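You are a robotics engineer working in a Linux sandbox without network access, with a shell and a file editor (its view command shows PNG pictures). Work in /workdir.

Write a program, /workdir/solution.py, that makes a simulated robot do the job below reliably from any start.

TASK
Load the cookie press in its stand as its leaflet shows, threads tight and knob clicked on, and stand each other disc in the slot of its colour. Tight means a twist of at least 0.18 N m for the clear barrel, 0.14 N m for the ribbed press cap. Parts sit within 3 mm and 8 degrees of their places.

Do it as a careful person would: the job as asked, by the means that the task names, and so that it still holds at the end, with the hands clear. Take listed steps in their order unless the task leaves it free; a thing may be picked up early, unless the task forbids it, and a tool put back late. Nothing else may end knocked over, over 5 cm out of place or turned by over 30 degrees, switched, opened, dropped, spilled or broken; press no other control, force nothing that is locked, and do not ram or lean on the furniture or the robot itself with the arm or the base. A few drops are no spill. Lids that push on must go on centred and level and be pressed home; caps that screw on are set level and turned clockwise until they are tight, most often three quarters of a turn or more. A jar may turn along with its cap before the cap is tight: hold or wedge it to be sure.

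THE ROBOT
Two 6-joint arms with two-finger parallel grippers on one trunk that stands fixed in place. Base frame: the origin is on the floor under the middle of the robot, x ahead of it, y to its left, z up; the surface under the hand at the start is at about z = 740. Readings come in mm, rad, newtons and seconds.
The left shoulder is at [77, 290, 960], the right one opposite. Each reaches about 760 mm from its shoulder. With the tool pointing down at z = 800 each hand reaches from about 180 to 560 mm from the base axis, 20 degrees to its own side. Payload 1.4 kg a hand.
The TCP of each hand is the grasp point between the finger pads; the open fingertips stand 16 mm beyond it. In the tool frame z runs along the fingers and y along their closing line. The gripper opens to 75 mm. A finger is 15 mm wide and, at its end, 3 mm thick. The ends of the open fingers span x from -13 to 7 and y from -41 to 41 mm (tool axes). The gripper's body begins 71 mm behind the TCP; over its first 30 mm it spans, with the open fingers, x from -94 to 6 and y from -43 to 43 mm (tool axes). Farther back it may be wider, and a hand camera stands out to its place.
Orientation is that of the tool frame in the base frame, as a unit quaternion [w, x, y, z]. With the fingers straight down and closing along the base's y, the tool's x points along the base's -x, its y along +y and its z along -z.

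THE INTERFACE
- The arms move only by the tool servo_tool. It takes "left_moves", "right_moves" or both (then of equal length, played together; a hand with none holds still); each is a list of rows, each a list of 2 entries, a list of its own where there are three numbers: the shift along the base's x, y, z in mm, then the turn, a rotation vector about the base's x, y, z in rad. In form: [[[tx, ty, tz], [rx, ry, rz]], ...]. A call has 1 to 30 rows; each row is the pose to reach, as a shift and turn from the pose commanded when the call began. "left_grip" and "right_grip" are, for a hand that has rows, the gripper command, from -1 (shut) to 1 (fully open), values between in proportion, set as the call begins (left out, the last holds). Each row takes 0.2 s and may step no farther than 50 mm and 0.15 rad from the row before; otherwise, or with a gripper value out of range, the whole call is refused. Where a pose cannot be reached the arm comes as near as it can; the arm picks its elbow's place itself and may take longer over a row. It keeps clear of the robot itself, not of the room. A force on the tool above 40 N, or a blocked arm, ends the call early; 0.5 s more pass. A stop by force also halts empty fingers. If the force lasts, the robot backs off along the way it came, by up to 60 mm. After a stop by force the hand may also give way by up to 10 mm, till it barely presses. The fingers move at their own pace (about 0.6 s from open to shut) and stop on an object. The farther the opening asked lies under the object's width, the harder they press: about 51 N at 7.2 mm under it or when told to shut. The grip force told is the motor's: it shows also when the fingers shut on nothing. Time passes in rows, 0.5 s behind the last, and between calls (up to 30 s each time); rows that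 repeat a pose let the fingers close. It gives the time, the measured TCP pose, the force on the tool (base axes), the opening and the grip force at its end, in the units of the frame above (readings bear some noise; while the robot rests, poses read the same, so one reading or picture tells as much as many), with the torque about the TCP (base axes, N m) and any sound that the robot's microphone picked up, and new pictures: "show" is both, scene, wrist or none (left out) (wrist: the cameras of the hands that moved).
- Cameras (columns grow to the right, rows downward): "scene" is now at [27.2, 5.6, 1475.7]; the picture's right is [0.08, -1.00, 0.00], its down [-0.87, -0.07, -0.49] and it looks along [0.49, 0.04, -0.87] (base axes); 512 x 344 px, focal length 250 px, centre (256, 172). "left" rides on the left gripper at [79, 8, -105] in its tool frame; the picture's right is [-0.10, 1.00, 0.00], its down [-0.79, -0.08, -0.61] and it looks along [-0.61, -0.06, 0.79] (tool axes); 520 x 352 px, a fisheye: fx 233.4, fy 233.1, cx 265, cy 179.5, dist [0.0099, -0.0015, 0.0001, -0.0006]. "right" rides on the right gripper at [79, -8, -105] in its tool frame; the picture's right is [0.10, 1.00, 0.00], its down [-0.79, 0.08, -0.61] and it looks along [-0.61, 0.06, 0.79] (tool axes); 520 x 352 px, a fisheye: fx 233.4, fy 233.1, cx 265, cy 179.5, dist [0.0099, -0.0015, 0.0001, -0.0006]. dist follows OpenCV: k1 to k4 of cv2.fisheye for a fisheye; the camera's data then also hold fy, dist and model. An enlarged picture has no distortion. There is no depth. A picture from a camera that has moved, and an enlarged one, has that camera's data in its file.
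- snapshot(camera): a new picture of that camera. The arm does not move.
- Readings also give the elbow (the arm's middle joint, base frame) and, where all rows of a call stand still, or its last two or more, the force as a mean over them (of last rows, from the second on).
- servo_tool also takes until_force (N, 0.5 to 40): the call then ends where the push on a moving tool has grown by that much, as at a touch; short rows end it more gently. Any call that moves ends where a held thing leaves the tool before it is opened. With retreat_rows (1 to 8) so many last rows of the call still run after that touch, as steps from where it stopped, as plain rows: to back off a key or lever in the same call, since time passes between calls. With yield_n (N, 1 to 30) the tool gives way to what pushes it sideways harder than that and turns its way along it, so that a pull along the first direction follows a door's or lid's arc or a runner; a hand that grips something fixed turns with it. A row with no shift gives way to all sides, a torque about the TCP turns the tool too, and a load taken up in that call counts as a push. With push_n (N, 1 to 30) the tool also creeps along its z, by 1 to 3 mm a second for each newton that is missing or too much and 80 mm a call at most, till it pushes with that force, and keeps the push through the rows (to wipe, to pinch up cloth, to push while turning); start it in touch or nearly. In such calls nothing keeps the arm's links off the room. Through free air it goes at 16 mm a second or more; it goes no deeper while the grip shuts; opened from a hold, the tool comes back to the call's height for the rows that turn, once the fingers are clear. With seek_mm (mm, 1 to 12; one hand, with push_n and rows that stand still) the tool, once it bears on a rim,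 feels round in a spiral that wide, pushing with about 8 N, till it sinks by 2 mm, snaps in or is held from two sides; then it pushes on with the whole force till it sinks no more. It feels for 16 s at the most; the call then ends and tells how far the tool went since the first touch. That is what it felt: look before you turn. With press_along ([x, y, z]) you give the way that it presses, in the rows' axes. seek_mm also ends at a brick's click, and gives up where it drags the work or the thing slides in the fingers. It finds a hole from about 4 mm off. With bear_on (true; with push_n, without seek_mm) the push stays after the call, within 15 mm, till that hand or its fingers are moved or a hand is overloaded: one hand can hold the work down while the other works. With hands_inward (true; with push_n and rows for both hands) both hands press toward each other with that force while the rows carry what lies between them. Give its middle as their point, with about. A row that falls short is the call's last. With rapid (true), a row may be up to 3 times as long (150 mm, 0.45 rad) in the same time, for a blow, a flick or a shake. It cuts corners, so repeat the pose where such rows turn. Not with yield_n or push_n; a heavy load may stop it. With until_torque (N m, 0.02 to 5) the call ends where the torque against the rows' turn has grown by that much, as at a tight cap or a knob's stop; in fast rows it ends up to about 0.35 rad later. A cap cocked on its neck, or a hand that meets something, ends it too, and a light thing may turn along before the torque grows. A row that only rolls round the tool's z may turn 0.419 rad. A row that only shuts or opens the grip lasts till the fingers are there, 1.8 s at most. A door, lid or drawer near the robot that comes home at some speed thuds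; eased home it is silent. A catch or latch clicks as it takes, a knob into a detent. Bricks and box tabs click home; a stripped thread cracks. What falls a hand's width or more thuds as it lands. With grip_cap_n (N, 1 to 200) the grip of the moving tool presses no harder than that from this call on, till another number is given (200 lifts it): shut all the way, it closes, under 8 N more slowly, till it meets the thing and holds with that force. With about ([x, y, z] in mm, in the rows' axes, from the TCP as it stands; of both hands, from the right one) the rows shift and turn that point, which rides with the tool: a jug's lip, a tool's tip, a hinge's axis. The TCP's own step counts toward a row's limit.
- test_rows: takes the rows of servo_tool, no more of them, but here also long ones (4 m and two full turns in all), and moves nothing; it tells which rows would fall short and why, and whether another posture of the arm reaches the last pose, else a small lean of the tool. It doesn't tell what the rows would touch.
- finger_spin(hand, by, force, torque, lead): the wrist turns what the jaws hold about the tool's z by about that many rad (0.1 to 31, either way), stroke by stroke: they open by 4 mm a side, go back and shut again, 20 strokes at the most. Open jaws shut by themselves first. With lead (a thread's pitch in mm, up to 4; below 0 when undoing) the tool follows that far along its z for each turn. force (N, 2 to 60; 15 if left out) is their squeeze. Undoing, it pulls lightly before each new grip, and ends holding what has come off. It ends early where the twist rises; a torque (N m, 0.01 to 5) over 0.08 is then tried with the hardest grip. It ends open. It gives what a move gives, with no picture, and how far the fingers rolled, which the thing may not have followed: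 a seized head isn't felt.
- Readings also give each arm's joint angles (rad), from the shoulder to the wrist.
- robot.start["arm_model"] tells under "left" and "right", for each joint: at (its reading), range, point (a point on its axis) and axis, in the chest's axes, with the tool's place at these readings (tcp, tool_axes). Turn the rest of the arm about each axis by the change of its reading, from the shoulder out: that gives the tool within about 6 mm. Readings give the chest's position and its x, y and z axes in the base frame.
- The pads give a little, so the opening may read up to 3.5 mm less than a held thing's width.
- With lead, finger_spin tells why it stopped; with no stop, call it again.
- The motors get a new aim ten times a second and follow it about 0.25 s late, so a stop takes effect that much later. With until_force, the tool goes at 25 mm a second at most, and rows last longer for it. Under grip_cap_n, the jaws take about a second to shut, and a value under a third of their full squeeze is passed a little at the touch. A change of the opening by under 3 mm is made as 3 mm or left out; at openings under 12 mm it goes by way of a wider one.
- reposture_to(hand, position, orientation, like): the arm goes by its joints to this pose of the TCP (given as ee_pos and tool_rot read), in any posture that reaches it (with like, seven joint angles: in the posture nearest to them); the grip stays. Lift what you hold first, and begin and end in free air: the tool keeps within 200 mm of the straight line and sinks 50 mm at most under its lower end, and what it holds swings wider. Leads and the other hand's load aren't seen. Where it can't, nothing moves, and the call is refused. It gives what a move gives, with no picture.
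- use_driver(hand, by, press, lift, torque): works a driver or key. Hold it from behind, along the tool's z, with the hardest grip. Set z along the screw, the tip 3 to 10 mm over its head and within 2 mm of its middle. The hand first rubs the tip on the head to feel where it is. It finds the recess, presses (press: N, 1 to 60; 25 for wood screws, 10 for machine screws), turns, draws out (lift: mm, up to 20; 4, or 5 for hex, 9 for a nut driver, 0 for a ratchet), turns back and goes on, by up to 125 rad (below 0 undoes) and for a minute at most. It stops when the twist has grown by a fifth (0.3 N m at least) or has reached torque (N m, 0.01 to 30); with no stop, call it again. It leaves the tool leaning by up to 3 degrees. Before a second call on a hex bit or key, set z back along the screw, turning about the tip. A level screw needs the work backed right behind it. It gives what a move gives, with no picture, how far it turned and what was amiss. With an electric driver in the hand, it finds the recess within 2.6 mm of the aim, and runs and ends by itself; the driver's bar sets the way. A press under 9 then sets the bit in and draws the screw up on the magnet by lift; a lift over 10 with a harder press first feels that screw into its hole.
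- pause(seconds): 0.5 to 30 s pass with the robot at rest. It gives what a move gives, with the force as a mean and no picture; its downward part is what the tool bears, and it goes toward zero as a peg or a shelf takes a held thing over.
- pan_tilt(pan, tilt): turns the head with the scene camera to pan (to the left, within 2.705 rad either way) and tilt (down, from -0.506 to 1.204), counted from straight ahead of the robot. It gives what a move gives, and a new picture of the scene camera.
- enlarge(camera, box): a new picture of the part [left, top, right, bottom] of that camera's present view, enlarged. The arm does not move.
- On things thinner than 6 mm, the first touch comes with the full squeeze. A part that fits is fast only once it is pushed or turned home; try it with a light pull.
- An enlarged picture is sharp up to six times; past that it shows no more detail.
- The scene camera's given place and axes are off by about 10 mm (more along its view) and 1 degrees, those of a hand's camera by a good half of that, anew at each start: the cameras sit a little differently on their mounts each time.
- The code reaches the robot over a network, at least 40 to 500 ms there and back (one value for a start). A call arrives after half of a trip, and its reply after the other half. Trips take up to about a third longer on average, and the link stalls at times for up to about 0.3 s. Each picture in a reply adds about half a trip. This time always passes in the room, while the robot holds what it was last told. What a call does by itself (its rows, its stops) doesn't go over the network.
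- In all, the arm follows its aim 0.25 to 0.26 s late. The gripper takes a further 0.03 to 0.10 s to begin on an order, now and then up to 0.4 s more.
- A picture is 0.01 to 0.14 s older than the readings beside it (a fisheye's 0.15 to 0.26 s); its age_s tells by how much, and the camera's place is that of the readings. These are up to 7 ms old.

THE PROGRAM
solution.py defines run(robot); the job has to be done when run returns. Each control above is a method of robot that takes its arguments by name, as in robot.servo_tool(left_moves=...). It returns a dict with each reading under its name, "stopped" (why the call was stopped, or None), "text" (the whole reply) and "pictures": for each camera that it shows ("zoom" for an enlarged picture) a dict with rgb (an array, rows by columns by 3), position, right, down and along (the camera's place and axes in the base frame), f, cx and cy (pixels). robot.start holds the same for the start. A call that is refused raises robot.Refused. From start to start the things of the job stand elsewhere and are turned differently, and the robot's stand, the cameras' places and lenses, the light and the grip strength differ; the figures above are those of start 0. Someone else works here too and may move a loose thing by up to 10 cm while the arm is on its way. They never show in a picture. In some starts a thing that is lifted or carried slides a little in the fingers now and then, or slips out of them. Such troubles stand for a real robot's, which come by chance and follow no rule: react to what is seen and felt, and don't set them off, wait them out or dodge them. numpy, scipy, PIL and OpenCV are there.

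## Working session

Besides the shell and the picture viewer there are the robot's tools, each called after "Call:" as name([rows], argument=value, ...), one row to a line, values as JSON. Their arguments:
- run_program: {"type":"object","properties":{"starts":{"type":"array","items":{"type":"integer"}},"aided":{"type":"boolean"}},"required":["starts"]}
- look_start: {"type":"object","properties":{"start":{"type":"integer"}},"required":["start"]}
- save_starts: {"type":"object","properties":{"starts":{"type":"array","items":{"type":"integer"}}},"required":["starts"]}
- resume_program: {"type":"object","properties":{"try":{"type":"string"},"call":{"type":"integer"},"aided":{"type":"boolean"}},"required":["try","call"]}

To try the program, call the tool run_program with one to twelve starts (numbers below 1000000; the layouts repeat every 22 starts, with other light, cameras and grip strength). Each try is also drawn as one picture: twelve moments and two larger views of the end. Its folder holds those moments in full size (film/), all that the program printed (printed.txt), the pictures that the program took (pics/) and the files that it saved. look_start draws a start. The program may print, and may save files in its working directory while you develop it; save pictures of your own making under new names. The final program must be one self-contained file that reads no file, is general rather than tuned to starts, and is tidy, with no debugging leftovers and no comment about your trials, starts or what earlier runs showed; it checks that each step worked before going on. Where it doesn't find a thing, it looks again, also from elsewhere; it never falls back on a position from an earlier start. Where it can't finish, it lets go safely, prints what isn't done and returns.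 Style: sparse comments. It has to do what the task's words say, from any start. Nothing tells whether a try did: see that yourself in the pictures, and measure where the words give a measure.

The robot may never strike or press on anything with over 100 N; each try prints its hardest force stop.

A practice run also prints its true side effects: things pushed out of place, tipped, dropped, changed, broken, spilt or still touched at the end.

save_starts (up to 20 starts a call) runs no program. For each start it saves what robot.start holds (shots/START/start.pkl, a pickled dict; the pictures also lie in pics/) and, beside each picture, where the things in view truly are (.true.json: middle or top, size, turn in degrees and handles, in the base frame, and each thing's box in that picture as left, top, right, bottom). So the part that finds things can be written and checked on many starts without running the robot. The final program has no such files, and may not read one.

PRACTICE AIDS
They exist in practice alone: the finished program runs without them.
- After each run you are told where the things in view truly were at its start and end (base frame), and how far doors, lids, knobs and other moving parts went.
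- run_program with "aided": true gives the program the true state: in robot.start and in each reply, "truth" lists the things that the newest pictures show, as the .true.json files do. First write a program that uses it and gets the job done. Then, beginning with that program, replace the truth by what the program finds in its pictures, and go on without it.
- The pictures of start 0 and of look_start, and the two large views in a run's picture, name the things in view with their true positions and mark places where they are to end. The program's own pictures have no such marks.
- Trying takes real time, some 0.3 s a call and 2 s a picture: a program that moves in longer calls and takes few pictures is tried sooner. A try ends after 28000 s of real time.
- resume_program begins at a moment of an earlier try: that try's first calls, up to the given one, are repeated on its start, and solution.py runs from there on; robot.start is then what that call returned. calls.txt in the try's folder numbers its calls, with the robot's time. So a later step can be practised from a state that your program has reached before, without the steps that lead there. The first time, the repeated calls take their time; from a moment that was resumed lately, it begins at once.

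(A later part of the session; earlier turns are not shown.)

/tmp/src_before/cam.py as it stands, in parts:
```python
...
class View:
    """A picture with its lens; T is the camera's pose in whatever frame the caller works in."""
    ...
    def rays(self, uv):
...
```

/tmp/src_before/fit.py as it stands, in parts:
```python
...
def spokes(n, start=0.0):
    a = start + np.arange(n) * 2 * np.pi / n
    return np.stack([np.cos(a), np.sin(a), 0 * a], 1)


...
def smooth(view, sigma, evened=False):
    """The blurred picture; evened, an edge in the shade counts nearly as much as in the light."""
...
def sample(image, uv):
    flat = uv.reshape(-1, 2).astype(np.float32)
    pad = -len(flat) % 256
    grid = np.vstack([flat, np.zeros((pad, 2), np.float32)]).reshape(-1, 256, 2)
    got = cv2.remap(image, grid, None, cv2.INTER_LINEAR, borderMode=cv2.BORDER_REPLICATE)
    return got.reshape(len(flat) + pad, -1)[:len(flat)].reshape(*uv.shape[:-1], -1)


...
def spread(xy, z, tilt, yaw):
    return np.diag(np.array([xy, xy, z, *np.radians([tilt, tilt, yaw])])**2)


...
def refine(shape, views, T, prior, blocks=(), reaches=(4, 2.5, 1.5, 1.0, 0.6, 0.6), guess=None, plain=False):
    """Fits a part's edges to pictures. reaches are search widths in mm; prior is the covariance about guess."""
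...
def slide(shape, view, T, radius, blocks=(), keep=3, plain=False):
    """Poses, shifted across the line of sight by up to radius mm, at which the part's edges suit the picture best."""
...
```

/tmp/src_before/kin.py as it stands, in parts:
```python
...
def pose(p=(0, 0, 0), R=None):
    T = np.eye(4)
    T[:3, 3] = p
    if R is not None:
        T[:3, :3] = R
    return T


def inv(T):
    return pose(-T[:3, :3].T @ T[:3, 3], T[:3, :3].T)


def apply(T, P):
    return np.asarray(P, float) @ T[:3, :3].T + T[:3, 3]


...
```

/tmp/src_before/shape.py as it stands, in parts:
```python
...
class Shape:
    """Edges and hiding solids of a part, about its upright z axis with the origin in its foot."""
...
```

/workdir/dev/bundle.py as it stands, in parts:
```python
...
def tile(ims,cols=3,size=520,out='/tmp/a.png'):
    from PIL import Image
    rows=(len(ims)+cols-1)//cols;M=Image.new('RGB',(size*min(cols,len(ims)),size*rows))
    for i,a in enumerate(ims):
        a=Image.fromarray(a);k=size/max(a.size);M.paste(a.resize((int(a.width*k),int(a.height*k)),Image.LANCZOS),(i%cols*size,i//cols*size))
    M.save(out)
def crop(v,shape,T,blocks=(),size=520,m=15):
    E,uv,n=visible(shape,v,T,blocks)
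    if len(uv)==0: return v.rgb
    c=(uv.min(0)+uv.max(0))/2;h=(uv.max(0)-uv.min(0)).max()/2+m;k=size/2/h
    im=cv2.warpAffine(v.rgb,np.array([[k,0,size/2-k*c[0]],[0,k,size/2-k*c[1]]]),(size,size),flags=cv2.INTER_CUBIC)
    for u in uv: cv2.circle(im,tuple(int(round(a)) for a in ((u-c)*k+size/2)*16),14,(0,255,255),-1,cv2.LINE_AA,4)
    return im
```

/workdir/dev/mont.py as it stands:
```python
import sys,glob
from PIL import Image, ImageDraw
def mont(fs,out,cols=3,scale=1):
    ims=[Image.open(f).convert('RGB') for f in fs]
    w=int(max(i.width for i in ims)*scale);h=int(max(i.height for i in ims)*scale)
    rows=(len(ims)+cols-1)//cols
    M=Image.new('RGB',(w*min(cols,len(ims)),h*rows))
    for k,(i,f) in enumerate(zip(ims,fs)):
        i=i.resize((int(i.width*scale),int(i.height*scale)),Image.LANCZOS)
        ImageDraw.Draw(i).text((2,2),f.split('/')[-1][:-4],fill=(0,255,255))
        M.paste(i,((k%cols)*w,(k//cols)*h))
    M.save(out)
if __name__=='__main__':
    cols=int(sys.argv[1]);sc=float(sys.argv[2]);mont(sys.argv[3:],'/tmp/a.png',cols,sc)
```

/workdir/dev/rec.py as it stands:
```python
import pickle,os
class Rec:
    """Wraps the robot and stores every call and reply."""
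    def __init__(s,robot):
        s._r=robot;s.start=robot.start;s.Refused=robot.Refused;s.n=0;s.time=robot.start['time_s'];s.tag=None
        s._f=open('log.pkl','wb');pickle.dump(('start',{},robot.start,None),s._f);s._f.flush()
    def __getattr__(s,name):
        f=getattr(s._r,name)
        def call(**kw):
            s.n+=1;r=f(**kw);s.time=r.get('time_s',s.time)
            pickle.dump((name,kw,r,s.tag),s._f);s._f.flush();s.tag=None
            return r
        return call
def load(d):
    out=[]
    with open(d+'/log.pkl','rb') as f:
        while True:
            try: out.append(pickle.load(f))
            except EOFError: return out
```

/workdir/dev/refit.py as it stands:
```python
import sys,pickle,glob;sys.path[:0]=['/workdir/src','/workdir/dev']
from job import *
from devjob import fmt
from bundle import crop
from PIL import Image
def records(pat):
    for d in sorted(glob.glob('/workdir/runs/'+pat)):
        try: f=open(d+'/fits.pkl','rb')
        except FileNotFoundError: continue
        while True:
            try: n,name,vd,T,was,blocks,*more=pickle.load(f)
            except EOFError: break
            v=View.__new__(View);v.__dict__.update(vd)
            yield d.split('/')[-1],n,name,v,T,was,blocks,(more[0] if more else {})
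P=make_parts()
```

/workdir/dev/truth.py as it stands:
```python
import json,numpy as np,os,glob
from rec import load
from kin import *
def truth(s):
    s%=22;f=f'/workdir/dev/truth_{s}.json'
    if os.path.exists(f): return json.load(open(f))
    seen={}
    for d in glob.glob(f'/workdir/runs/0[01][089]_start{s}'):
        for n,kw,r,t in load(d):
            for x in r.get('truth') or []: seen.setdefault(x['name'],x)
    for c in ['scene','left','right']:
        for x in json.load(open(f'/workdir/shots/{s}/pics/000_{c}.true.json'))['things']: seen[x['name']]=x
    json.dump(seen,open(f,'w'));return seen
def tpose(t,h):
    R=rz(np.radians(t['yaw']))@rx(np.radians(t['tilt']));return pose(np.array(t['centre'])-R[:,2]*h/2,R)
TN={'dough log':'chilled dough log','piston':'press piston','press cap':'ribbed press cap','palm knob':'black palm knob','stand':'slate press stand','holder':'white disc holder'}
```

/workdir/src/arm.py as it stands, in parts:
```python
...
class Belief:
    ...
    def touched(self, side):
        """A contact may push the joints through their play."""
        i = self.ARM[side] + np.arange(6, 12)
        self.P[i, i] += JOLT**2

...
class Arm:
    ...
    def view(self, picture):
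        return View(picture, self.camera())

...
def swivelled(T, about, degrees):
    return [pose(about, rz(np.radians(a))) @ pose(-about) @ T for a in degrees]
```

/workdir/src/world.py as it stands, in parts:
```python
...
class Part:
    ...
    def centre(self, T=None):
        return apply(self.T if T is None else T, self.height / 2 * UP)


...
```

```bash
cd /workdir && . dev/env && cat > dev/events.py <<'E'
import sys,glob,numpy as np
from rec import load
for d in sorted(g for p in sys.argv[1:] for g in glob.glob('/workdir/runs/'+p)):
    last={};touched={}
    for i,(k,kw,r,t) in enumerate(load(d)):
        if r.get('stopped') and 'torque' not in r['stopped']: print(d[-11:],i,r['stopped'][:70])
        if 'heard' in r.get('text','') and 'snap' not in r['text']: print(d[-11:],i,[l for l in r['text'].split('\n') if 'heard' in l])
        tips=[np.array(r[s+'_ee_pos']) for s in('left','right') if s+'_ee_pos' in r]
        for n,(j,x) in last.items():
            if any(np.linalg.norm(p-x['centre'])<60 for p in tips): touched[n]=True
        for x in r.get('truth') or []:
            n=x['name']
            if n in last and not touched.get(n) and np.linalg.norm(np.subtract(x['centre'],last[n][1]['centre']))>4:
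                j,o=last[n];print(d[-11:],j,i,n,o['centre'],o.get('yaw'),o.get('tilt'),'->',x['centre'],x.get('yaw'),x.get('tilt'))
            last[n]=i,x;touched[n]=any(np.linalg.norm(p-x['centre'])<90 for p in tips)
E
python3 dev/events.py '024_*'; sed -n '/^109/,/^140/p' runs/024_start11/notes.txt | cut -c1-150
```

```text
024_start10 47 48 clear barrel [461.0, 241.0, 764.0] 160.0 90 -> [404.0, 281.0, 764.0] -111.0 90
024_start10 278 279 chilled dough log [412.0, 123.0, 796.0] 109.0 1 -> [414.0, 125.0, 799.0] 110.0 5
024_start10 278 279 clear barrel [412.0, 124.0, 820.0] 19.0 1 -> [415.0, 127.0, 822.0] 19.0 5
024_start10 280 281 tree disc [412.0, 125.0, 774.0] -100.0 6 -> [412.0, 124.0, 770.0] -99.0 0
024_start10 280 281 chilled dough log [415.0, 125.0, 800.0] 110.0 6 -> [412.0, 123.0, 797.0] 111.0 0
024_start10 280 281 clear barrel [416.0, 128.0, 822.0] 19.0 6 -> [412.0, 124.0, 819.0] 20.0 0
024_start11 117 stopped in row 6 (left hand): the held thing left the tool; the comman
024_start12 187 188 ribbed press cap [463.0, -227.0, 749.0] 63.0 0 -> [463.0, -241.0, 748.0] 61.0 0
109   153 ends 2.30 1.10 [-0.0, 1.0, -0.0]
109   153 plan clear barrel left above 48 2.47 1.27 None None
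111   158 clear barrel sup 0.57/109 [-2.1 -3.9 -1.8|0.0 0.1 1.5]
114   163 at grasp [0.1 0.7 0.8|-0.1 -0.1 -0.0]
115   165 gripped 45.90 34.30 [0.1 0.7 0.8|-0.1 -0.1 -0.0]
117   170 TROUBLE stopped in row 6 (left hand): the held thing left the tool; the commanded pose is now the measured one
123   178 survey {'clear barrel': [374.0, 333.0, 764.0], 'dough log': [308.0, -341.0, 765.0], 'piston': [362.0, -190.0, 779.0], 'press cap': [462.0, -
123   178 == save clear barrel
125   184 clear barrel sup 0.34/55 [2.0 8.2 -2.6|0.1 -0.1 1.5]
127   184 ends nan nan [-0.5, 0.8, -0.0]
127   184 plan clear barrel left side 62 2.45 0.49 None [480.0, 300.0, 740.0]
129   190 clear barrel sup 0.55/90 [0.8 3.1 -3.2|-0.0 0.3 1.9]
133   195 at grasp [-0.8 -0.3 -0.0|-0.3 0.1 0.1]
134   197 gripped 47.00 35.00 [-0.6 -0.2 0.1|-0.3 0.1 0.1]
137   204 slid 54 77
137   204 held clear barrel sup 0.51/77 [0.4 -1.3 -1.0|-0.8 -0.5 0.0]
139   207 set down [1.9 0.4 0.2|0.1 -0.7 0.1]
142   210 == save clear barrel
142   210 plan clear barrel left above 16 0.16 0.28 None None
144   214 clear barrel sup 0.52/98 [-1.2 1.0 -2.7|0.4 0.1 -0.3]
147   218 at grasp [0.4 -1.0 1.0|-0.1 -0.4 0.1]
148   220 gripped 46.90 35.20 [1.0 -0.8 0.8|-0.0 -0.5 -0.0]
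151   223 slid 65 113
151   223 held clear barrel sup 0.65/113 [1.0 0.4 1.0|0.3 -0.9 -0.0]
151   223 stand sup 0.93/162 [0.3 1.0 0.8|0.0 0.0 0.1]
153   225 held clear barrel sup 0.63/110 [-0.0 -0.1 -0.0|-0.1 0.0 -0.0]
153   225 stand sup 0.89/153 [0.0 -0.7 1.4|-0.2 0.0 -0.1]
159   232 poised 1.73 [1.6 -0.8 5.1|-0.6 -1.0 -0.1]
160   234 dipped [-0.8 0.3 -6.4|0.1 0.4 -0.2] [-4.4, 2.4, 0.5]
161   235 down [-0.3 0.5 4.7|0.2 0.3 -0.0] [-0.3, 0.0, 5.1] []
162   236 pressed [-0.4 0.5 4.6|0.2 0.3 -0.0] [3.3, -2.0, 6.3] []
162   236 strokes 100 -100
163   241 stroke [-1.0 0.4 4.0|-0.1 0.6 -100.0] None [-9.0, -10.0, 11.0] [-9.3, 5.3, 2.0] []
168   257 stroke [-0.6 1.0 2.1|-0.2 0.4 -99.4] None [-18.0, -8.0, 10.0] [-2.0, 2.0, 2.9] []
173   273 stroke [-1.8 1.3 -1.5|-0.2 0.5 -99.4] None [-11.0, 5.0, 9.0] [-3.0, 1.9, 2.7] []
178   289 stroke [-1.9 1.4 -7.6|-0.2 0.6 -99.4] None [-13.0, 0.0, 13.0] [-9.3, 4.0, 0.4] []
182   300 stroke [-2.6 0.3 -9.4|0.2 0.3 65.9] stopped in row 7 (left hand): the torque grew by the amount asked; the commanded pose is now the measure
184   302 twist 0.05 -0.05 [-0.1 0.1 -0.6|0.2 0.2 -2.5]
185   303 twist 0.07 -0.02 [0.1 0.0 -0.6|0.2 0.2 -3.3]
186   304 twist 0.09 0.11 [0.1 0.1 -0.6|0.2 0.2 -3.5]
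187   305 twist 0.11 0.26 [0.1 -0.0 -0.6|0.2 0.2 -3.9]
188   306 twist 0.13 0.33 [-0.0 -0.1 -0.6|0.2 0.3 -4.6]
189   308 twist 0.15 0.38 [-0.3 -0.0 -0.6|0.1 0.1 -5.3]
193   311 stand sup 0.86/115 [-0.5 1.6 0.9|0.1 0.1 -0.0]
193   311 seated clear barrel sup 0.68/94 [0.8 0.3 -0.7|-0.0 -0.5 0.0]
193   311 == save dough log
193   311 plan dough log right above 32 0.87 1.02 None None
196   319 dough log sup 0.71/92 [-2.9 -3.3 0.1|-0.8 0.0 0.1]
200   324 at grasp [0.6 0.4 0.4|0.0 -0.7 0.2]
201   326 gripped 37.90 5.00 [0.7 -0.4 0.4|-0.1 -0.9 0.1]
204   331 held dough log sup 0.64/70 [0.6 0.5 0.1|-0.3 0.1 0.0]
204   331 stand sup 0.66/225 [-1.3 0.2 0.1|-0.1 -0.1 -0.2]
206   333 held dough log sup 0.61/67 [0.0 -0.1 -0.1|-0.7 0.5 0.0]
206   333 stand sup 0.68/221 [0.1 0.5 0.9|0.1 -0.1 -0.0]
212   339 poised 0.83 [0.5 1.0 4.6|0.2 -0.6 0.1]
213   341 dipped [-0.0 0.5 -4.4|-0.4 0.3 0.1] [-3.4, -2.2, 0.1]
214   343 down [1.2 1.4 -0.4|0.6 -0.5 -0.1] [1.4, 3.0, 2.9] []
217   346 stand sup 0.62/156 [0.3 -0.6 0.1|0.0 -0.1 -0.1]
217   346 seated dough log sup 0.60/83 [0.8 -0.7 0.5|-0.1 0.1 -0.0]
217   346 == save piston
217   346 plan piston right above 32 0.64 0.76 None None
219   349 piston sup 0.89/121 [-0.6 -0.1 -0.4|-0.1 -0.3 0.0]
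223   354 at grasp [-0.1 0.7 -0.3|0.1 0.0 0.2]
224   356 gripped 10.80 21.20 [-0.1 0.6 -0.3|0.1 0.0 0.2]
227   360 held piston sup 0.83/96 [0.3 0.4 0.3|-0.1 -0.0 0.0]
227   360 stand sup 0.63/182 [-0.6 -0.3 0.1|-0.1 0.0 -0.0]
229   362 held piston sup 0.80/93 [0.1 0.1 -0.1|0.1 0.0 0.0]
229   362 stand sup 0.74/199 [0.7 0.3 0.2|0.1 -0.1 -0.1]
231   364 poised 0.22 [-0.2 0.0 6.0|0.7 -0.9 0.2]
232   366 dipped [-1.2 -0.3 -7.0|-0.1 0.4 0.2] [-2.7, -1.6, -0.6]
233   368 down [0.2 0.2 0.3|0.0 -0.1 0.1] [-1.5, -1.4, 1.8] []
234   370 pressed [0.1 0.2 -0.8|0.0 -0.1 0.1] [2.9, 3.0, 5.1] []
238   373 stand sup 0.66/195 [-0.3 -0.3 0.4|-0.1 -0.1 -0.0]
238   373 seated piston sup 0.73/98 [0.3 0.9 0.4|0.3 -0.3 -0.0]
238   373 == save press cap
238   373 plan press cap right above 32 0.64 0.93 None None
240   378 press cap sup 0.85/105 [-0.9 -0.5 -0.1|-0.1 0.1 0.1]
243   382 at grasp [0.9 0.1 -0.0|0.0 0.1 -0.1]
244   383 gripped 56.80 33.30 [1.2 0.2 0.0|0.1 0.0 -0.1]
247   388 held press cap sup 0.91/97 [0.3 0.3 -0.0|-0.1 -0.0 0.0]
247   388 stand sup 0.71/206 [-0.1 -0.2 -0.7|-0.1 -0.0 -0.0]
249   390 held press cap sup 0.90/96 [0.1 0.1 -0.1|0.1 -0.1 0.0]
249   390 stand sup 0.71/203 [0.3 0.7 0.6|0.1 -0.1 0.0]
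254   395 poised 0.45 [0.3 0.8 8.1|1.0 -1.0 -0.2]
255   397 dipped [-1.8 -0.9 -6.8|-0.1 0.4 -0.3] [-2.9, -2.4, 0.5]
256   399 down [0.3 0.5 4.9|0.1 -0.2 -0.0] [0.5, 1.3, 4.7] []
257   400 pressed [0.4 0.6 4.5|0.2 -0.2 -0.0] [0.2, 1.5, 7.5] []
257   400 strokes 60 -70
258   404 stroke [0.3 -1.4 4.5|0.1 -0.7 -69.4] None [-4.0, 10.0, 7.0] [-4.9, -6.7, 3.2] []
262   416 stroke [-1.8 0.5 -2.5|-0.1 -0.0 -69.5] None [20.0, -2.0, 8.0] [-7.3, -10.7, 2.6] []
266   430 stroke [-1.0 -0.3 -8.2|0.2 -0.1 -69.8] None [17.0, -11.0, 13.0] [-7.5, -11.0, 2.2] []
270   443 stroke [-0.6 -0.1 -17.8|-0.0 -0.1 -69.8] None [16.0, -15.0, 12.0] [-8.9, -11.8, 2.1] []
274   456 stroke [-0.8 0.1 -18.3|0.3 -0.2 -69.6] None [16.0, -5.0, 11.0] [-3.0, -5.2, 2.7] []
278   469 stroke [-0.1 0.3 -25.7|-0.0 -0.2 -67.5] stopped in row 21 (right hand): the torque grew by the amount asked; the commanded pose is now the m
280   471 twist 0.05 0.12 [-0.4 0.1 -0.2|0.2 0.3 -1.8]
281   472 twist 0.07 0.17 [-0.5 0.2 -0.1|0.3 0.3 -2.3]
282   474 twist 0.09 0.19 [-0.4 0.3 -0.0|0.2 0.5 -3.6]
283   475 twist 0.11 0.18 [-0.2 0.4 -0.0|0.2 0.6 -4.6]
284   476 twist 0.13 0.18 [-0.1 0.9 -0.0|0.2 0.8 -6.0]
285   477 twist 0.15 0.21 [0.1 0.9 0.1|0.1 0.8 -7.0]
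286   478 twist 0.17 0.33 [0.1 0.9 -0.1|0.1 0.9 -7.7]
290   482 stand sup 0.73/162 [-0.3 -1.6 0.7|0.0 0.1 -0.1]
290   482 seated press cap sup 0.82/90 [0.4 -0.4 -0.6|0.0 -0.2 0.0]
290   482 == save palm knob
290   482 plan palm knob right above 32 0.64 0.68 None None
292   487 palm knob sup 0.84/80 [-3.8 -1.4 1.1|-0.1 0.1 -0.1]
295   491 at grasp [0.6 0.5 -0.3|-0.1 0.5 -0.4]
296   492 gripped 36.30 35.40 [1.3 0.5 0.4|-0.2 0.3 -0.3]
299   497 held palm knob sup 0.87/58 [0.0 -0.0 -0.1|0.1 0.0 -0.0]
299   497 stand sup 0.80/246 [-0.6 -0.2 -0.8|-0.1 0.1 0.0]
301   499 held palm knob sup 0.91/61 [0.0 0.0 -0.0|0.1 0.0 0.0]
301   499 stand sup 0.74/243 [0.7 0.7 0.5|0.0 -0.1 -0.0]
305   503 poised 0.11 [0.2 0.2 6.4|0.7 -0.6 0.1]
306   505 dipped [-0.7 -1.0 -9.6|-0.4 0.7 0.1] [-4.9, -3.3, 0.0]
307   506 down [0.4 -1.0 2.1|-0.1 -0.0 -0.0] [5.7, 3.4, 1.6] []
308   508 pressed [0.6 -0.3 0.0|0.1 0.0 -0.1] [0.8, 1.2, 5.8] []
309   509 pressed 6 [-0.1 -0.4 -1.6|-0.2 0.0 -0.1] [1.5, 1.4, 10.7] []
310   510 pressed 12 [-1.0 -0.3 -3.4|-0.3 0.3 0.1] [-0.5, -1.6, 14.3] []
311   512 pressed 18 [-0.6 -0.3 -4.8|-0.3 0.3 -0.0] [-0.5, -0.3, 22.2] ['heard: snap']
315   516 stand sup 0.78/205 [-0.4 0.4 -0.2|0.0 0.0 -0.1]
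315   516 seated palm knob sup 0.79/75 [-1.2 -1.3 0.8|0.0 0.1 -0.0]
315   516 == save heart disc
315   516 plan heart disc left faces 0 0.03 0.00 None None
318   529 stand sup 0.74/110 [1.4 -1.2 1.0|-0.2 0.1 0.5]
322   535 at grasp [-0.2 0.7 -1.1|0.1 0.1 0.1]
323   537 gripped 2.50 14.50 [-0.3 0.4 -0.9|-0.0 0.1 0.0]
326   540 stand sup 0.64/65 [-0.2 -1.2 1.1|-0.1 -0.0 -0.1]
328   542 stand sup 0.72/68 [-0.3 -0.3 0.3|0.0 -0.0 -0.0]
330   544 poised 0.17 [1.3 -1.2 6.0|-0.7 -0.6 0.3]
331   546 dipped [-0.6 -0.8 -1.7|-0.3 -0.2 -0.0] [-1.1, 0.7, 3.7]
334   548 stand sup 0.74/71 [0.1 0.1 0.3|0.0 -0.0 -0.0]
336   551 poised 0.20 [1.2 -1.6 6.5|-0.7 -0.6 0.0]
337   553 dipped [-1.8 2.4 -10.0|0.7 0.4 0.1] [-2.8, 2.3, -0.3]
338   554 down [-0.5 0.5 0.7|0.2 0.1 0.0] [-1.1, -0.1, 1.8] []
339   555 pressed [-0.6 0.8 -0.2|0.2 0.2 -0.3] [-0.4, -0.3, 6.6] []
343   559 stand sup 0.72/71 [0.8 -0.8 1.7|-0.2 -0.2 -0.0]
343   559 seated heart disc sup 0.90/28 [0.2 0.2 -0.7|0.1 -0.1 -0.1]
343   559 == save shell disc
343   559 plan shell disc left faces 0 0.00 0.01 None None
345   564 stand sup 0.78/91 [-0.7 -0.3 0.3|-0.0 0.1 -0.0]
349   569 at grasp [0.6 0.0 0.7|-0.1 -0.3 0.2]
350   571 gripped 2.20 25.40 [0.5 -0.2 0.8|-0.2 -0.2 0.0]
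353   573 stand sup 0.66/59 [-0.1 -0.5 1.1|-0.1 0.0 -0.0]
355   575 stand sup 0.70/60 [0.2 -0.0 0.2|-0.0 0.0 -0.0]
358   578 poised 0.34 [0.9 -1.4 5.1|-0.6 -0.7 0.2]
359   580 dipped [-0.6 0.4 -2.4|-0.0 -0.2 0.2] [-2.3, 2.9, 2.3]
360   582 down [-0.7 -0.0 -0.2|-0.0 -0.1 -0.1] [-0.1, -0.4, 1.5] []
361   583 pressed [-0.9 0.2 -0.9|0.1 0.1 -0.1] [-1.3, 1.0, 4.2] []
365   586 stand sup 0.69/66 [0.2 -1.5 1.4|-0.3 -0.0 -0.2]
365   586 seated shell disc sup 1.00/31 [0.3 0.1 0.4|0.1 -0.1 0.3]
365   586 == save fish disc
365   586 plan fish disc right faces 0 0.39 0.42 None None
368   600 holder sup 0.81/101 [-2.4 -4.3 0.1|0.0 -0.1 -0.8]
368   600 hue [-1.1, 0.1]
374   607 at grasp [-0.2 0.2 1.7|-0.1 0.1 -0.1]
375   610 gripped 2.40 18.00 [1.4 0.8 1.9|0.0 -0.3 -0.1]
378   615 stand sup 0.83/88 [-0.5 1.2 -0.3|0.1 0.1 0.0]
380   617 stand sup 0.80/82 [0.6 0.3 -0.2|0.1 -0.1 0.0]
380   617 poised 0.34 [1.7 0.5 4.9|0.4 -1.0 -0.1]
381   619 dipped [-2.2 0.3 -6.4|0.2 0.6 -0.1] [-2.2, -1.1, 2.3]
382   620 down [-0.4 -0.4 -0.5|-0.1 0.1 -0.1] [0.0, 0.1, 2.5] []
383   622 pressed [-0.2 -0.6 -2.4|-0.1 -0.1 0.2] [0.3, -0.4, 2.4] []
387   625 stand sup 0.77/82 [-1.1 0.0 0.5|0.0 0.2 0.1]
387   625 seated fish disc sup 0.74/39 [0.6 -0.9 -0.2|0.3 -0.3 0.1]
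387   625 == save star disc
387   625 plan star disc right faces 0 5.05 0.50 None None
389   630 holder sup 0.79/96 [0.1 -0.0 0.8|-0.0 -0.2 0.1]
389   630 hue [1.8, -0.5]
396   639 at grasp [0.4 0.5 1.3|0.0 -0.1 0.1]
397   642 gripped 2.40 18.50 [0.1 0.3 -0.2|0.0 -0.1 0.1]
400   649 stand sup 0.76/93 [-1.6 0.4 -0.5|0.0 0.2 0.1]
402   652 stand sup 0.78/91 [0.6 0.2 -0.4|0.1 -0.1 -0.0]
402   652 poised 0.49 [2.7 0.9 9.2|0.5 -1.2 -0.0]
403   654 dipped [-2.5 1.0 -7.1|0.1 0.6 0.2] [-3.5, -1.6, 2.2]
404   655 down [-1.1 0.6 0.4|-0.1 0.2 0.3] [-0.8, -0.4, 2.6] []
405   657 pressed [-0.5 -0.1 0.3|-0.1 0.0 0.0] [5.0, 1.9, 2.3] []
409   660 stand sup 0.80/89 [-1.1 -0.2 0.9|-0.0 0.2 -0.0]
409   660 seated star disc sup 0.88/46 [-0.7 0.4 -1.3|0.0 -0.0 0.1]
410   664 DONE
```

```bash
cd /workdir && . dev/env && python3 dev/mont.py 4 0.6 runs/024_start7/fits/0{69,89,96}*barrel* runs/024_start10/fits/101*barrel* runs/024_start5/fits/0{67,71}*barrel* runs/024_start11/fits/125*barrel* runs/024_start8/fits/130*barrel*
```

```text
(no output)
```

View /tmp/a.png

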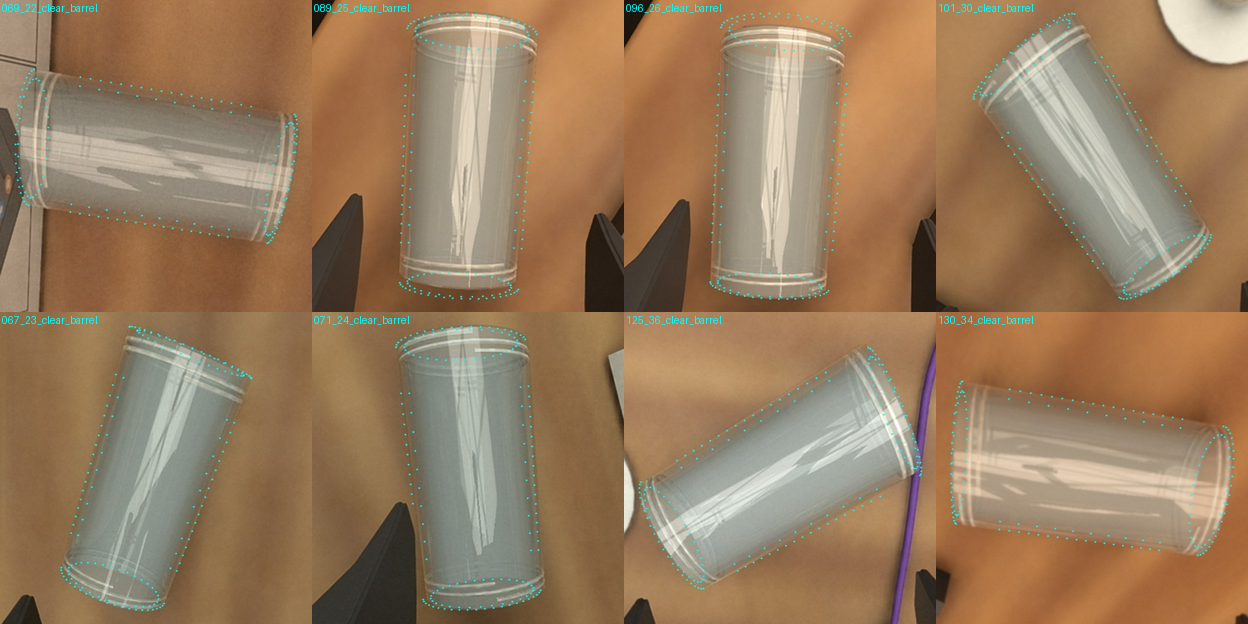

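```bash
cd /workdir && . dev/env && cat > /tmp/b2.py <<'E'
from refit import *
from rec import load
from bundle import tile
p=P['clear barrel'];ims=[]
for d,n,name,v,T,was,blocks,m in records('024_*'):
    if name!='clear barrel' or abs(T[2,2])>.5 or m['support']<.1: continue
    ray=v.rays([v.w/2,v.h/2]);pr=m['prior']
    best=max((refine(p.shape,[v],pose(k*ray)@T,spread(10,10,1,5),blocks,(2.5,1.8,1.2,.8,.5,.5)) for k in (-8,-4,0,4,8,12)),key=lambda f:f.count)
    c=lambda S:p.centre(S)
    print(d[4:],n,m['arm']['side'],'sd z %.1f ray %.1f'%(pr[2,2]**.5,(ray@pr[:3,:3]@ray)**.5),'sup %.2f -> %.2f'%(m['support'],best.support),'z %.1f -> %.1f'%(c(T)[2]-764,c(best.T)[2]-764),'tilt %.1f'%np.degrees(best.T[2,2]),'dist %.0f'%np.linalg.norm(c(T)-v.T[:3,3]))
    if d.endswith('t7') or (d.endswith('t5')): ims.append(crop(v,p.shape,best.T,blocks))
tile(ims[:6],3,420)
E
python3 /tmp/b2.py
```

```text
start0 132 left sd z 2.4 ray 2.5 sup 0.58 -> 0.57 z -4.5 -> -4.6 tilt -0.3 dist 219
start0 136 left sd z 1.9 ray 5.2 sup 0.66 -> 0.65 z -0.7 -> -0.7 tilt -0.2 dist 197
start0 150 left sd z 2.5 ray 3.1 sup 0.52 -> 0.52 z -0.9 -> -0.9 tilt 0.1 dist 210
start10 101 left sd z 2.0 ray 2.1 sup 0.40 -> 0.46 z -1.7 -> -9.7 tilt -0.2 dist 217
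start10 105 left sd z 2.3 ray 4.7 sup 0.51 -> 0.56 z -1.5 -> -1.4 tilt 1.0 dist 179
start11 107 left sd z 1.9 ray 3.3 sup 0.45 -> 0.48 z -1.3 -> -1.5 tilt -0.3 dist 217
start11 111 left sd z 2.3 ray 3.1 sup 0.57 -> 0.55 z -2.3 -> -6.2 tilt -0.2 dist 204
start11 125 left sd z 1.9 ray 2.0 sup 0.34 -> 0.40 z -2.7 -> -4.7 tilt -0.1 dist 214
start11 129 left sd z 2.1 ray 2.4 sup 0.55 -> 0.54 z -4.1 -> -4.2 tilt -0.0 dist 199
start12 76 right sd z 4.2 ray 5.9 sup 0.54 -> 0.55 z -1.3 -> -1.3 tilt 0.5 dist 188
start14 82 left sd z 1.8 ray 1.9 sup 0.37 -> 0.41 z -2.5 -> -17.4 tilt -0.3 dist 217
start14 86 left sd z 2.1 ray 4.6 sup 0.54 -> 0.54 z -2.4 -> -2.4 tilt 0.7 dist 181
start20 71 left sd z 2.5 ray 2.5 sup 0.42 -> 0.48 z -4.3 -> -6.8 tilt -0.1 dist 223
start20 76 left sd z 2.5 ray 2.6 sup 0.62 -> 0.60 z -3.8 -> -3.8 tilt -0.2 dist 193
start4 121 left sd z 1.6 ray 2.3 sup 0.49 -> 0.55 z -1.9 -> -2.6 tilt 0.2 dist 214
start4 125 left sd z 1.8 ray 5.3 sup 0.58 -> 0.57 z -1.0 -> -1.0 tilt 0.0 dist 187
start5 67 left sd z 2.1 ray 2.2 sup 0.36 -> 0.51 z -1.5 -> -10.9 tilt -0.0 dist 219
start5 71 left sd z 2.4 ray 2.5 sup 0.34 -> 0.44 z -2.5 -> -7.6 tilt 0.5 dist 183
start7 69 left sd z 2.2 ray 2.2 sup 0.48 -> 0.54 z -1.7 -> -4.4 tilt -0.3 dist 216
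start7 73 left sd z 2.0 ray 5.0 sup 0.59 -> 0.65 z -0.0 -> 0.1 tilt -0.6 dist 182
start7 89 right sd z 2.4 ray 2.4 sup 0.25 -> 0.43 z -0.9 -> -14.6 tilt -0.3 dist 191
start7 96 right sd z 2.4 ray 2.5 sup 0.30 -> 0.45 z -0.4 -> -6.5 tilt 0.0 dist 191
start7 103 right sd z 2.5 ray 2.5 sup 0.23 -> 0.45 z -0.1 -> -15.2 tilt -0.5 dist 191
start8 130 left sd z 2.1 ray 3.6 sup 0.32 -> 0.39 z -2.6 -> -6.5 tilt -0.1 dist 216
start8 134 left sd z 2.3 ray 5.6 sup 0.45 -> 0.46 z -0.2 -> -0.2 tilt 0.0 dist 192
```

View /tmp/a.png

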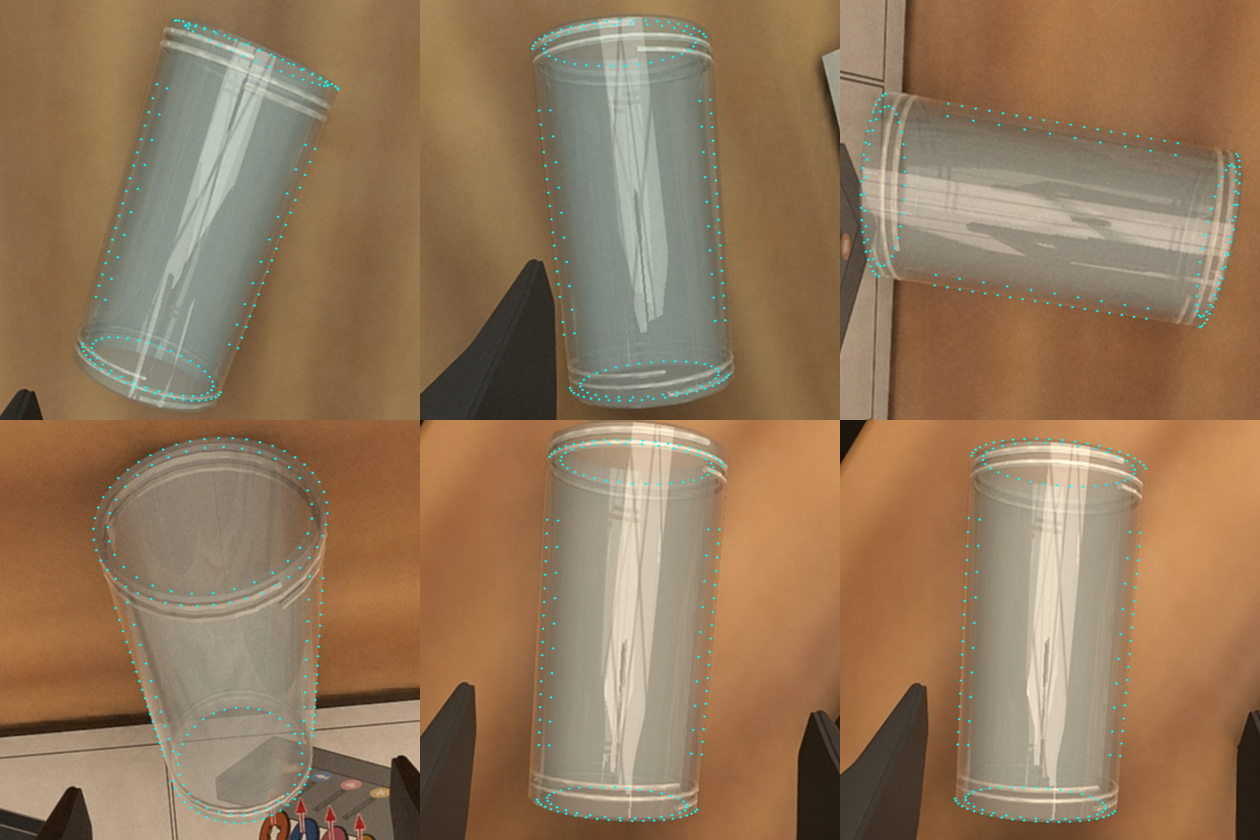

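```bash
cd /workdir && . dev/env && sed -n 1,34p dev/bundle.py; python3 -c "
from truth import *
print(truth(7)['clear barrel'])"
cat > /tmp/b3.py <<'E'
from refit import *
from bundle import tile
p=P['clear barrel'];ims=[]
for d,n,name,v,T,was,blocks,m in records('024_*'):
    if (d[4:],n,name) in [('start7',73,'clear barrel'),('start0',132,'clear barrel')] or (name=='seated clear barrel' and d[4:] in('start11','start20')):
        # plane through the axis, facing the camera
        eye=apply(inv(T),v.T[:3,3]);a=np.arctan2(eye[1],eye[0]);D=np.hypot(*eye[:2])
        r=np.arange(-28,28,.1)[None];z=np.arange(100,-5,-.25)[:,None]
        b=a+np.sign(r)*np.arccos(np.abs(r)/D)
        Q=np.stack(np.broadcast_arrays(abs(r)*np.cos(b),abs(r)*np.sin(b),z),-1)
        im=sample(v.rgb.astype(np.float32),v.px(apply(T,Q))).astype(np.uint8)
        for x in (-24,-21,21,24): im[::12,int((x+28)*10)]=(0,255,255)
        ims.append(im)
tile(ims,2,560)
E
python3 /tmp/b3.py
```

```text
import sys;sys.path[:0]=['/workdir/src','/workdir/dev']
from fit import *
from scipy.optimize import least_squares
np.set_printoptions(precision=2,suppress=True,linewidth=200,sign=' ')
class Idx:
    def __init__(s,sh): s.sh=sh;s.solids=sh.solids
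    def edges(s,eye):
        E=s.sh.edges(eye);return np.hstack([E,np.arange(len(E))[:,None]])
def bundle(make,p,free,obs,reaches=(2,1.2,.8,.5,.4),prior=None):
    """obs: dicts with views (list), T, B."""
    p=dict(p)
    for reach in reaches:
        cache={}
        rows=[];rs=[];ws=[];sc=[];n=len(free)+6*len(obs)
        for j,o in enumerate(obs):
            for v in o['views']:
                a=getattr(v,'args',())
                if a not in cache: cache[a]=make(*a,**p),[make(*a,**{**p,k:p[k]+.02}) for k in free]
                sh,ds=cache[a]
                T=o['T'];E,uv,nn=visible(Idx(sh),v,T,o['B'])
                if len(E)<4: continue
                P=apply(T,E[:,:3]);pm=v.f/np.median(np.linalg.norm(P-v.T[:3,3],axis=1));w=max(reach*pm,1.6)
                off,st=match(v,E,uv,nn,w)
                G=np.stack([((v.px(P+.1*a)-uv)*nn).sum(1)*10 for a in np.eye(3)],1)
                J=np.zeros((len(E),n));J[:,len(free)+6*j:][:,:6]=np.hstack([G,np.cross(P-T[:3,3],G)])
                eye=apply(inv(T),v.T[:3,3]);ix=E[:,13].astype(int)
                for k,d in enumerate(ds): J[:,k]=((apply(T,d.edges(eye)[ix,:3])-P)*G).sum(1)/.02
                rows.append(J);rs.append(off);ws.append(E[:,12]*np.clip((st-3)/12,0,1));sc.append(np.full(len(E),w*.3))
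        J,r,w,sc=map(np.concatenate,(rows,rs,ws,sc));x=np.zeros(n)
        I0=np.diag([.3]*len(free)+list(prior if prior is not None else [1e-3,1e-3,1e-3,10,10,10])*len(obs));x0=np.r_[np.zeros(len(free)),np.concatenate([between(o['T'],o.get('T0',o['T'])) for o in obs])]
        for _ in range(8):
            e=(r-J@x)/sc;k=w/(1+e*e)**2/sc**2;H=J.T@(J*k[:,None])+I0;x=np.linalg.solve(H,J.T@(k*r)+I0@x0)
        for k,nm in enumerate(free): p[nm]+=x[k]
        for j,o in enumerate(obs): o['T']=nudge(o['T'],x[len(free)+6*j:][:6])Traceback (most recent call last):
  File "<string>", line 2, in <module>
    from truth import *
  File "/workdir/dev/truth.py", line 3, in <module>
    from kin import *
ModuleNotFoundError: No module named 'kin'
```

View /tmp/a.png

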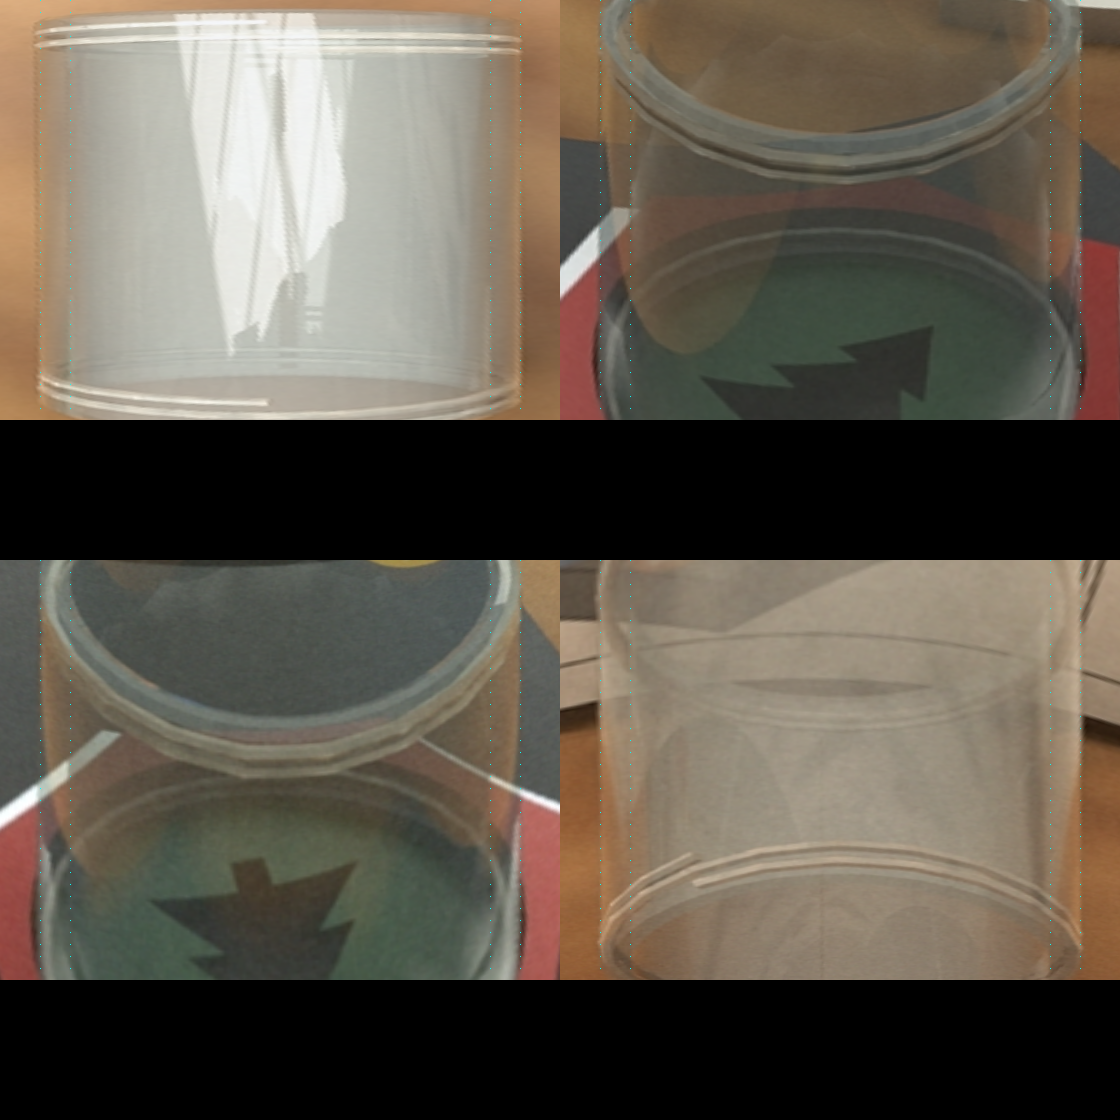

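```bash
cd /workdir && . dev/env && cat > /tmp/b4.py <<'E'
from refit import *
from rec import load
from bundle import tile
p=P['clear barrel'];ims=[]
def outline_shape(r=24.,h=95.):
    s=Shape()
    s.rim(r,h,BLUE,weight=0);s.rim(r,0,BLUE,(1,0),(0,-1),weight=0)
    s.walls.append((r-1.7,8,h-8,BLUE,18))
    return s
S=outline_shape()
def search2(shape,view,T,prior,blocks,radius,others):
    starts=sorted((s for S in (T,*others) for s in slide(shape,view,S,radius,blocks,2)),key=lambda s:-s[0])
    fixes=[refine(shape,[view],S,prior,blocks,(6,4,3,2.5),T) for sc,S in starts[:4] if sc>.7*starts[0][0]]
    return max(fixes,key=lambda f:f.count)
def thread_scores(view,T,dbg=None):
    turn=np.radians(np.arange(-56,57,2));d=np.arange(-6,16,.1)[:,None]
    eye=apply(inv(T),view.T[:3,3]);a=np.arctan2(eye[1],eye[0])+turn
    Pn=np.stack(np.broadcast_arrays(24*np.cos(a),24*np.sin(a),d),-1)
    strip=sample(smooth(view,1.0,True),view.px(apply(T,Pn)))
    step=np.median(np.linalg.norm(strip[6:106]-strip[:100],axis=2),axis=1)
    k=np.argmax(step>0.5*step.max());rim=k+step[k:k+6].argmax()+3
    b=strip[...,2];lines=np.tanh((b-np.maximum(np.roll(b,13,0),np.roll(b,-13,0)))/12)
    starts=np.radians(np.arange(0,360,6))[:,None]
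    along=(a-starts)%(2*np.pi)*30/(2*np.pi)
    cols=np.arange(len(a))
    out=[np.max([sum(lines[np.minimum((rim+gap+e+30*n+along).round().astype(int),len(d)-1),cols].mean(1) for n in (0,1)) for e in (-3,0,3)],0) for gap in (15,30)]
    if dbg is not None:
        im=sample(view.rgb.astype(np.float32),view.px(apply(T,Pn))).astype(np.uint8);im[rim,::4]=(0,255,255);dbg.append(cv2.resize(im,(228,220)))
    return out
dbg=[]
for d,n,name,v,T,was,blocks,m in records('024_*'):
    if name!='clear barrel' or abs(T[2,2])>.5: continue
    log=load('/workdir/runs/'+d)
    fix=search2(S,v,was,spread(7,.3,.3,7),blocks,21,swivelled(was,p.centre(was),(-8,8)))
    tr=[t for r in log[:n+1] for t in r[2].get('truth') or [] if t['name']=='clear barrel'][-1]
    u=spokes(1,np.radians(tr['yaw']))[0]
    s='%s %d sup %.2f err %s ang %.1f'%(d[4:],n,fix.support,(p.centre(fix.T)-tr['centre']).round(1),np.degrees(np.arcsin(np.cross(u,fix.T[:3,2])[2])))
    if log[n+1][0]=='enlarge' and log[n+2][0]=='enlarge':
        vs=[View(log[n+k][2]['pictures']['zoom'],v.T) for k in (1,2)]
        (f15,f30),(t15,t30)=thread_scores(vs[0],fix.T,dbg),thread_scores(vs[1],fix.T@p.flip,dbg)
        t15,t30=(np.roll(x[::-1],1) for x in (t15,t30))
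        s+=' | true %+d  right %.2f wrong %.2f'%(np.sign(u@fix.T[:3,2]),(f15+t30).max(),(f30+t15).max())
    print(s)
    if d[-2:] in('t7','t5','t8'): ims.append(crop(v,S,fix.T,blocks))
tile(dbg,6,200)
E
python3 /tmp/b4.py
```

```text
start0 132 sup 0.61 err [-8.8  3.5 -0.2] ang 2.1 | true +1  right 3.14 wrong 2.12
start0 136 sup 0.85 err [-6.2  9.2 -1. ] ang 0.4
start0 150 sup 0.69 err [-9.9 -1.6  0. ] ang -89.7
start10 94 sup 0.09 err [ 73.5 -26.5  -0.2] ang -86.5
start10 101 sup 0.76 err [ 8.5  1.8 -0.1] ang -88.1 | true -1  right 3.45 wrong 2.06
start10 105 sup 0.75 err [10.1  3.3 -0.6] ang -89.7
start11 107 sup 0.71 err [ 1.1  5.6 -1.2] ang 80.9 | true -1  right 0.87 wrong 1.17
start11 111 sup 0.86 err [ 0.5  1.4 -1.6] ang -82.6
start11 125 sup 0.70 err [-0.9  5.5 -0.1] ang 89.0 | true +1  right 3.39 wrong 3.39
start11 129 sup 0.71 err [-1.   4.9 -0.9] ang 87.2
start12 76 sup 0.62 err [10.  -5.4 -0. ] ang 1.9
start14 82 sup 0.66 err [-1.   7.3 -0. ] ang -0.2 | true +1  right 3.71 wrong 2.81
start14 86 sup 0.70 err [-0.4  5.9 -0.9] ang -1.8
start20 71 sup 0.54 err [-0.7 -3.1 -0.1] ang -1.3 | true -1  right 2.10 wrong 2.96
start20 76 sup 0.69 err [ 0.1 -6.3 -1.1] ang -2.2
start4 121 sup 0.61 err [ 4.4  2.6 -0.2] ang 0.1 | true -1  right 1.14 wrong 1.47
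start4 125 sup 0.73 err [ 1.6  4.3 -1. ] ang -1.1
start5 67 sup 0.78 err [-9.5 13.8 -0.2] ang 0.4 | true -1  right 2.56 wrong 3.58
start5 71 sup 0.68 err [-10.5   8.6  -0.6] ang 0.0
start7 69 sup 0.69 err [ 4.  -7.1 -0. ] ang -89.6 | true +1  right 2.54 wrong 1.39
start7 73 sup 0.65 err [  2.8 -10.6  -0.4] ang -89.3
start7 89 sup 0.60 err [-12.8  -7.1  -0. ] ang -87.8
start7 96 sup 0.54 err [-12.   -6.3  -0.1] ang -85.0Traceback (most recent call last):
  File "/tmp/b4.py", line 38, in <module>
    if log[n+1][0]=='enlarge' and log[n+2][0]=='enlarge':
       ~~~^^^^^
IndexError: list index out of range
```

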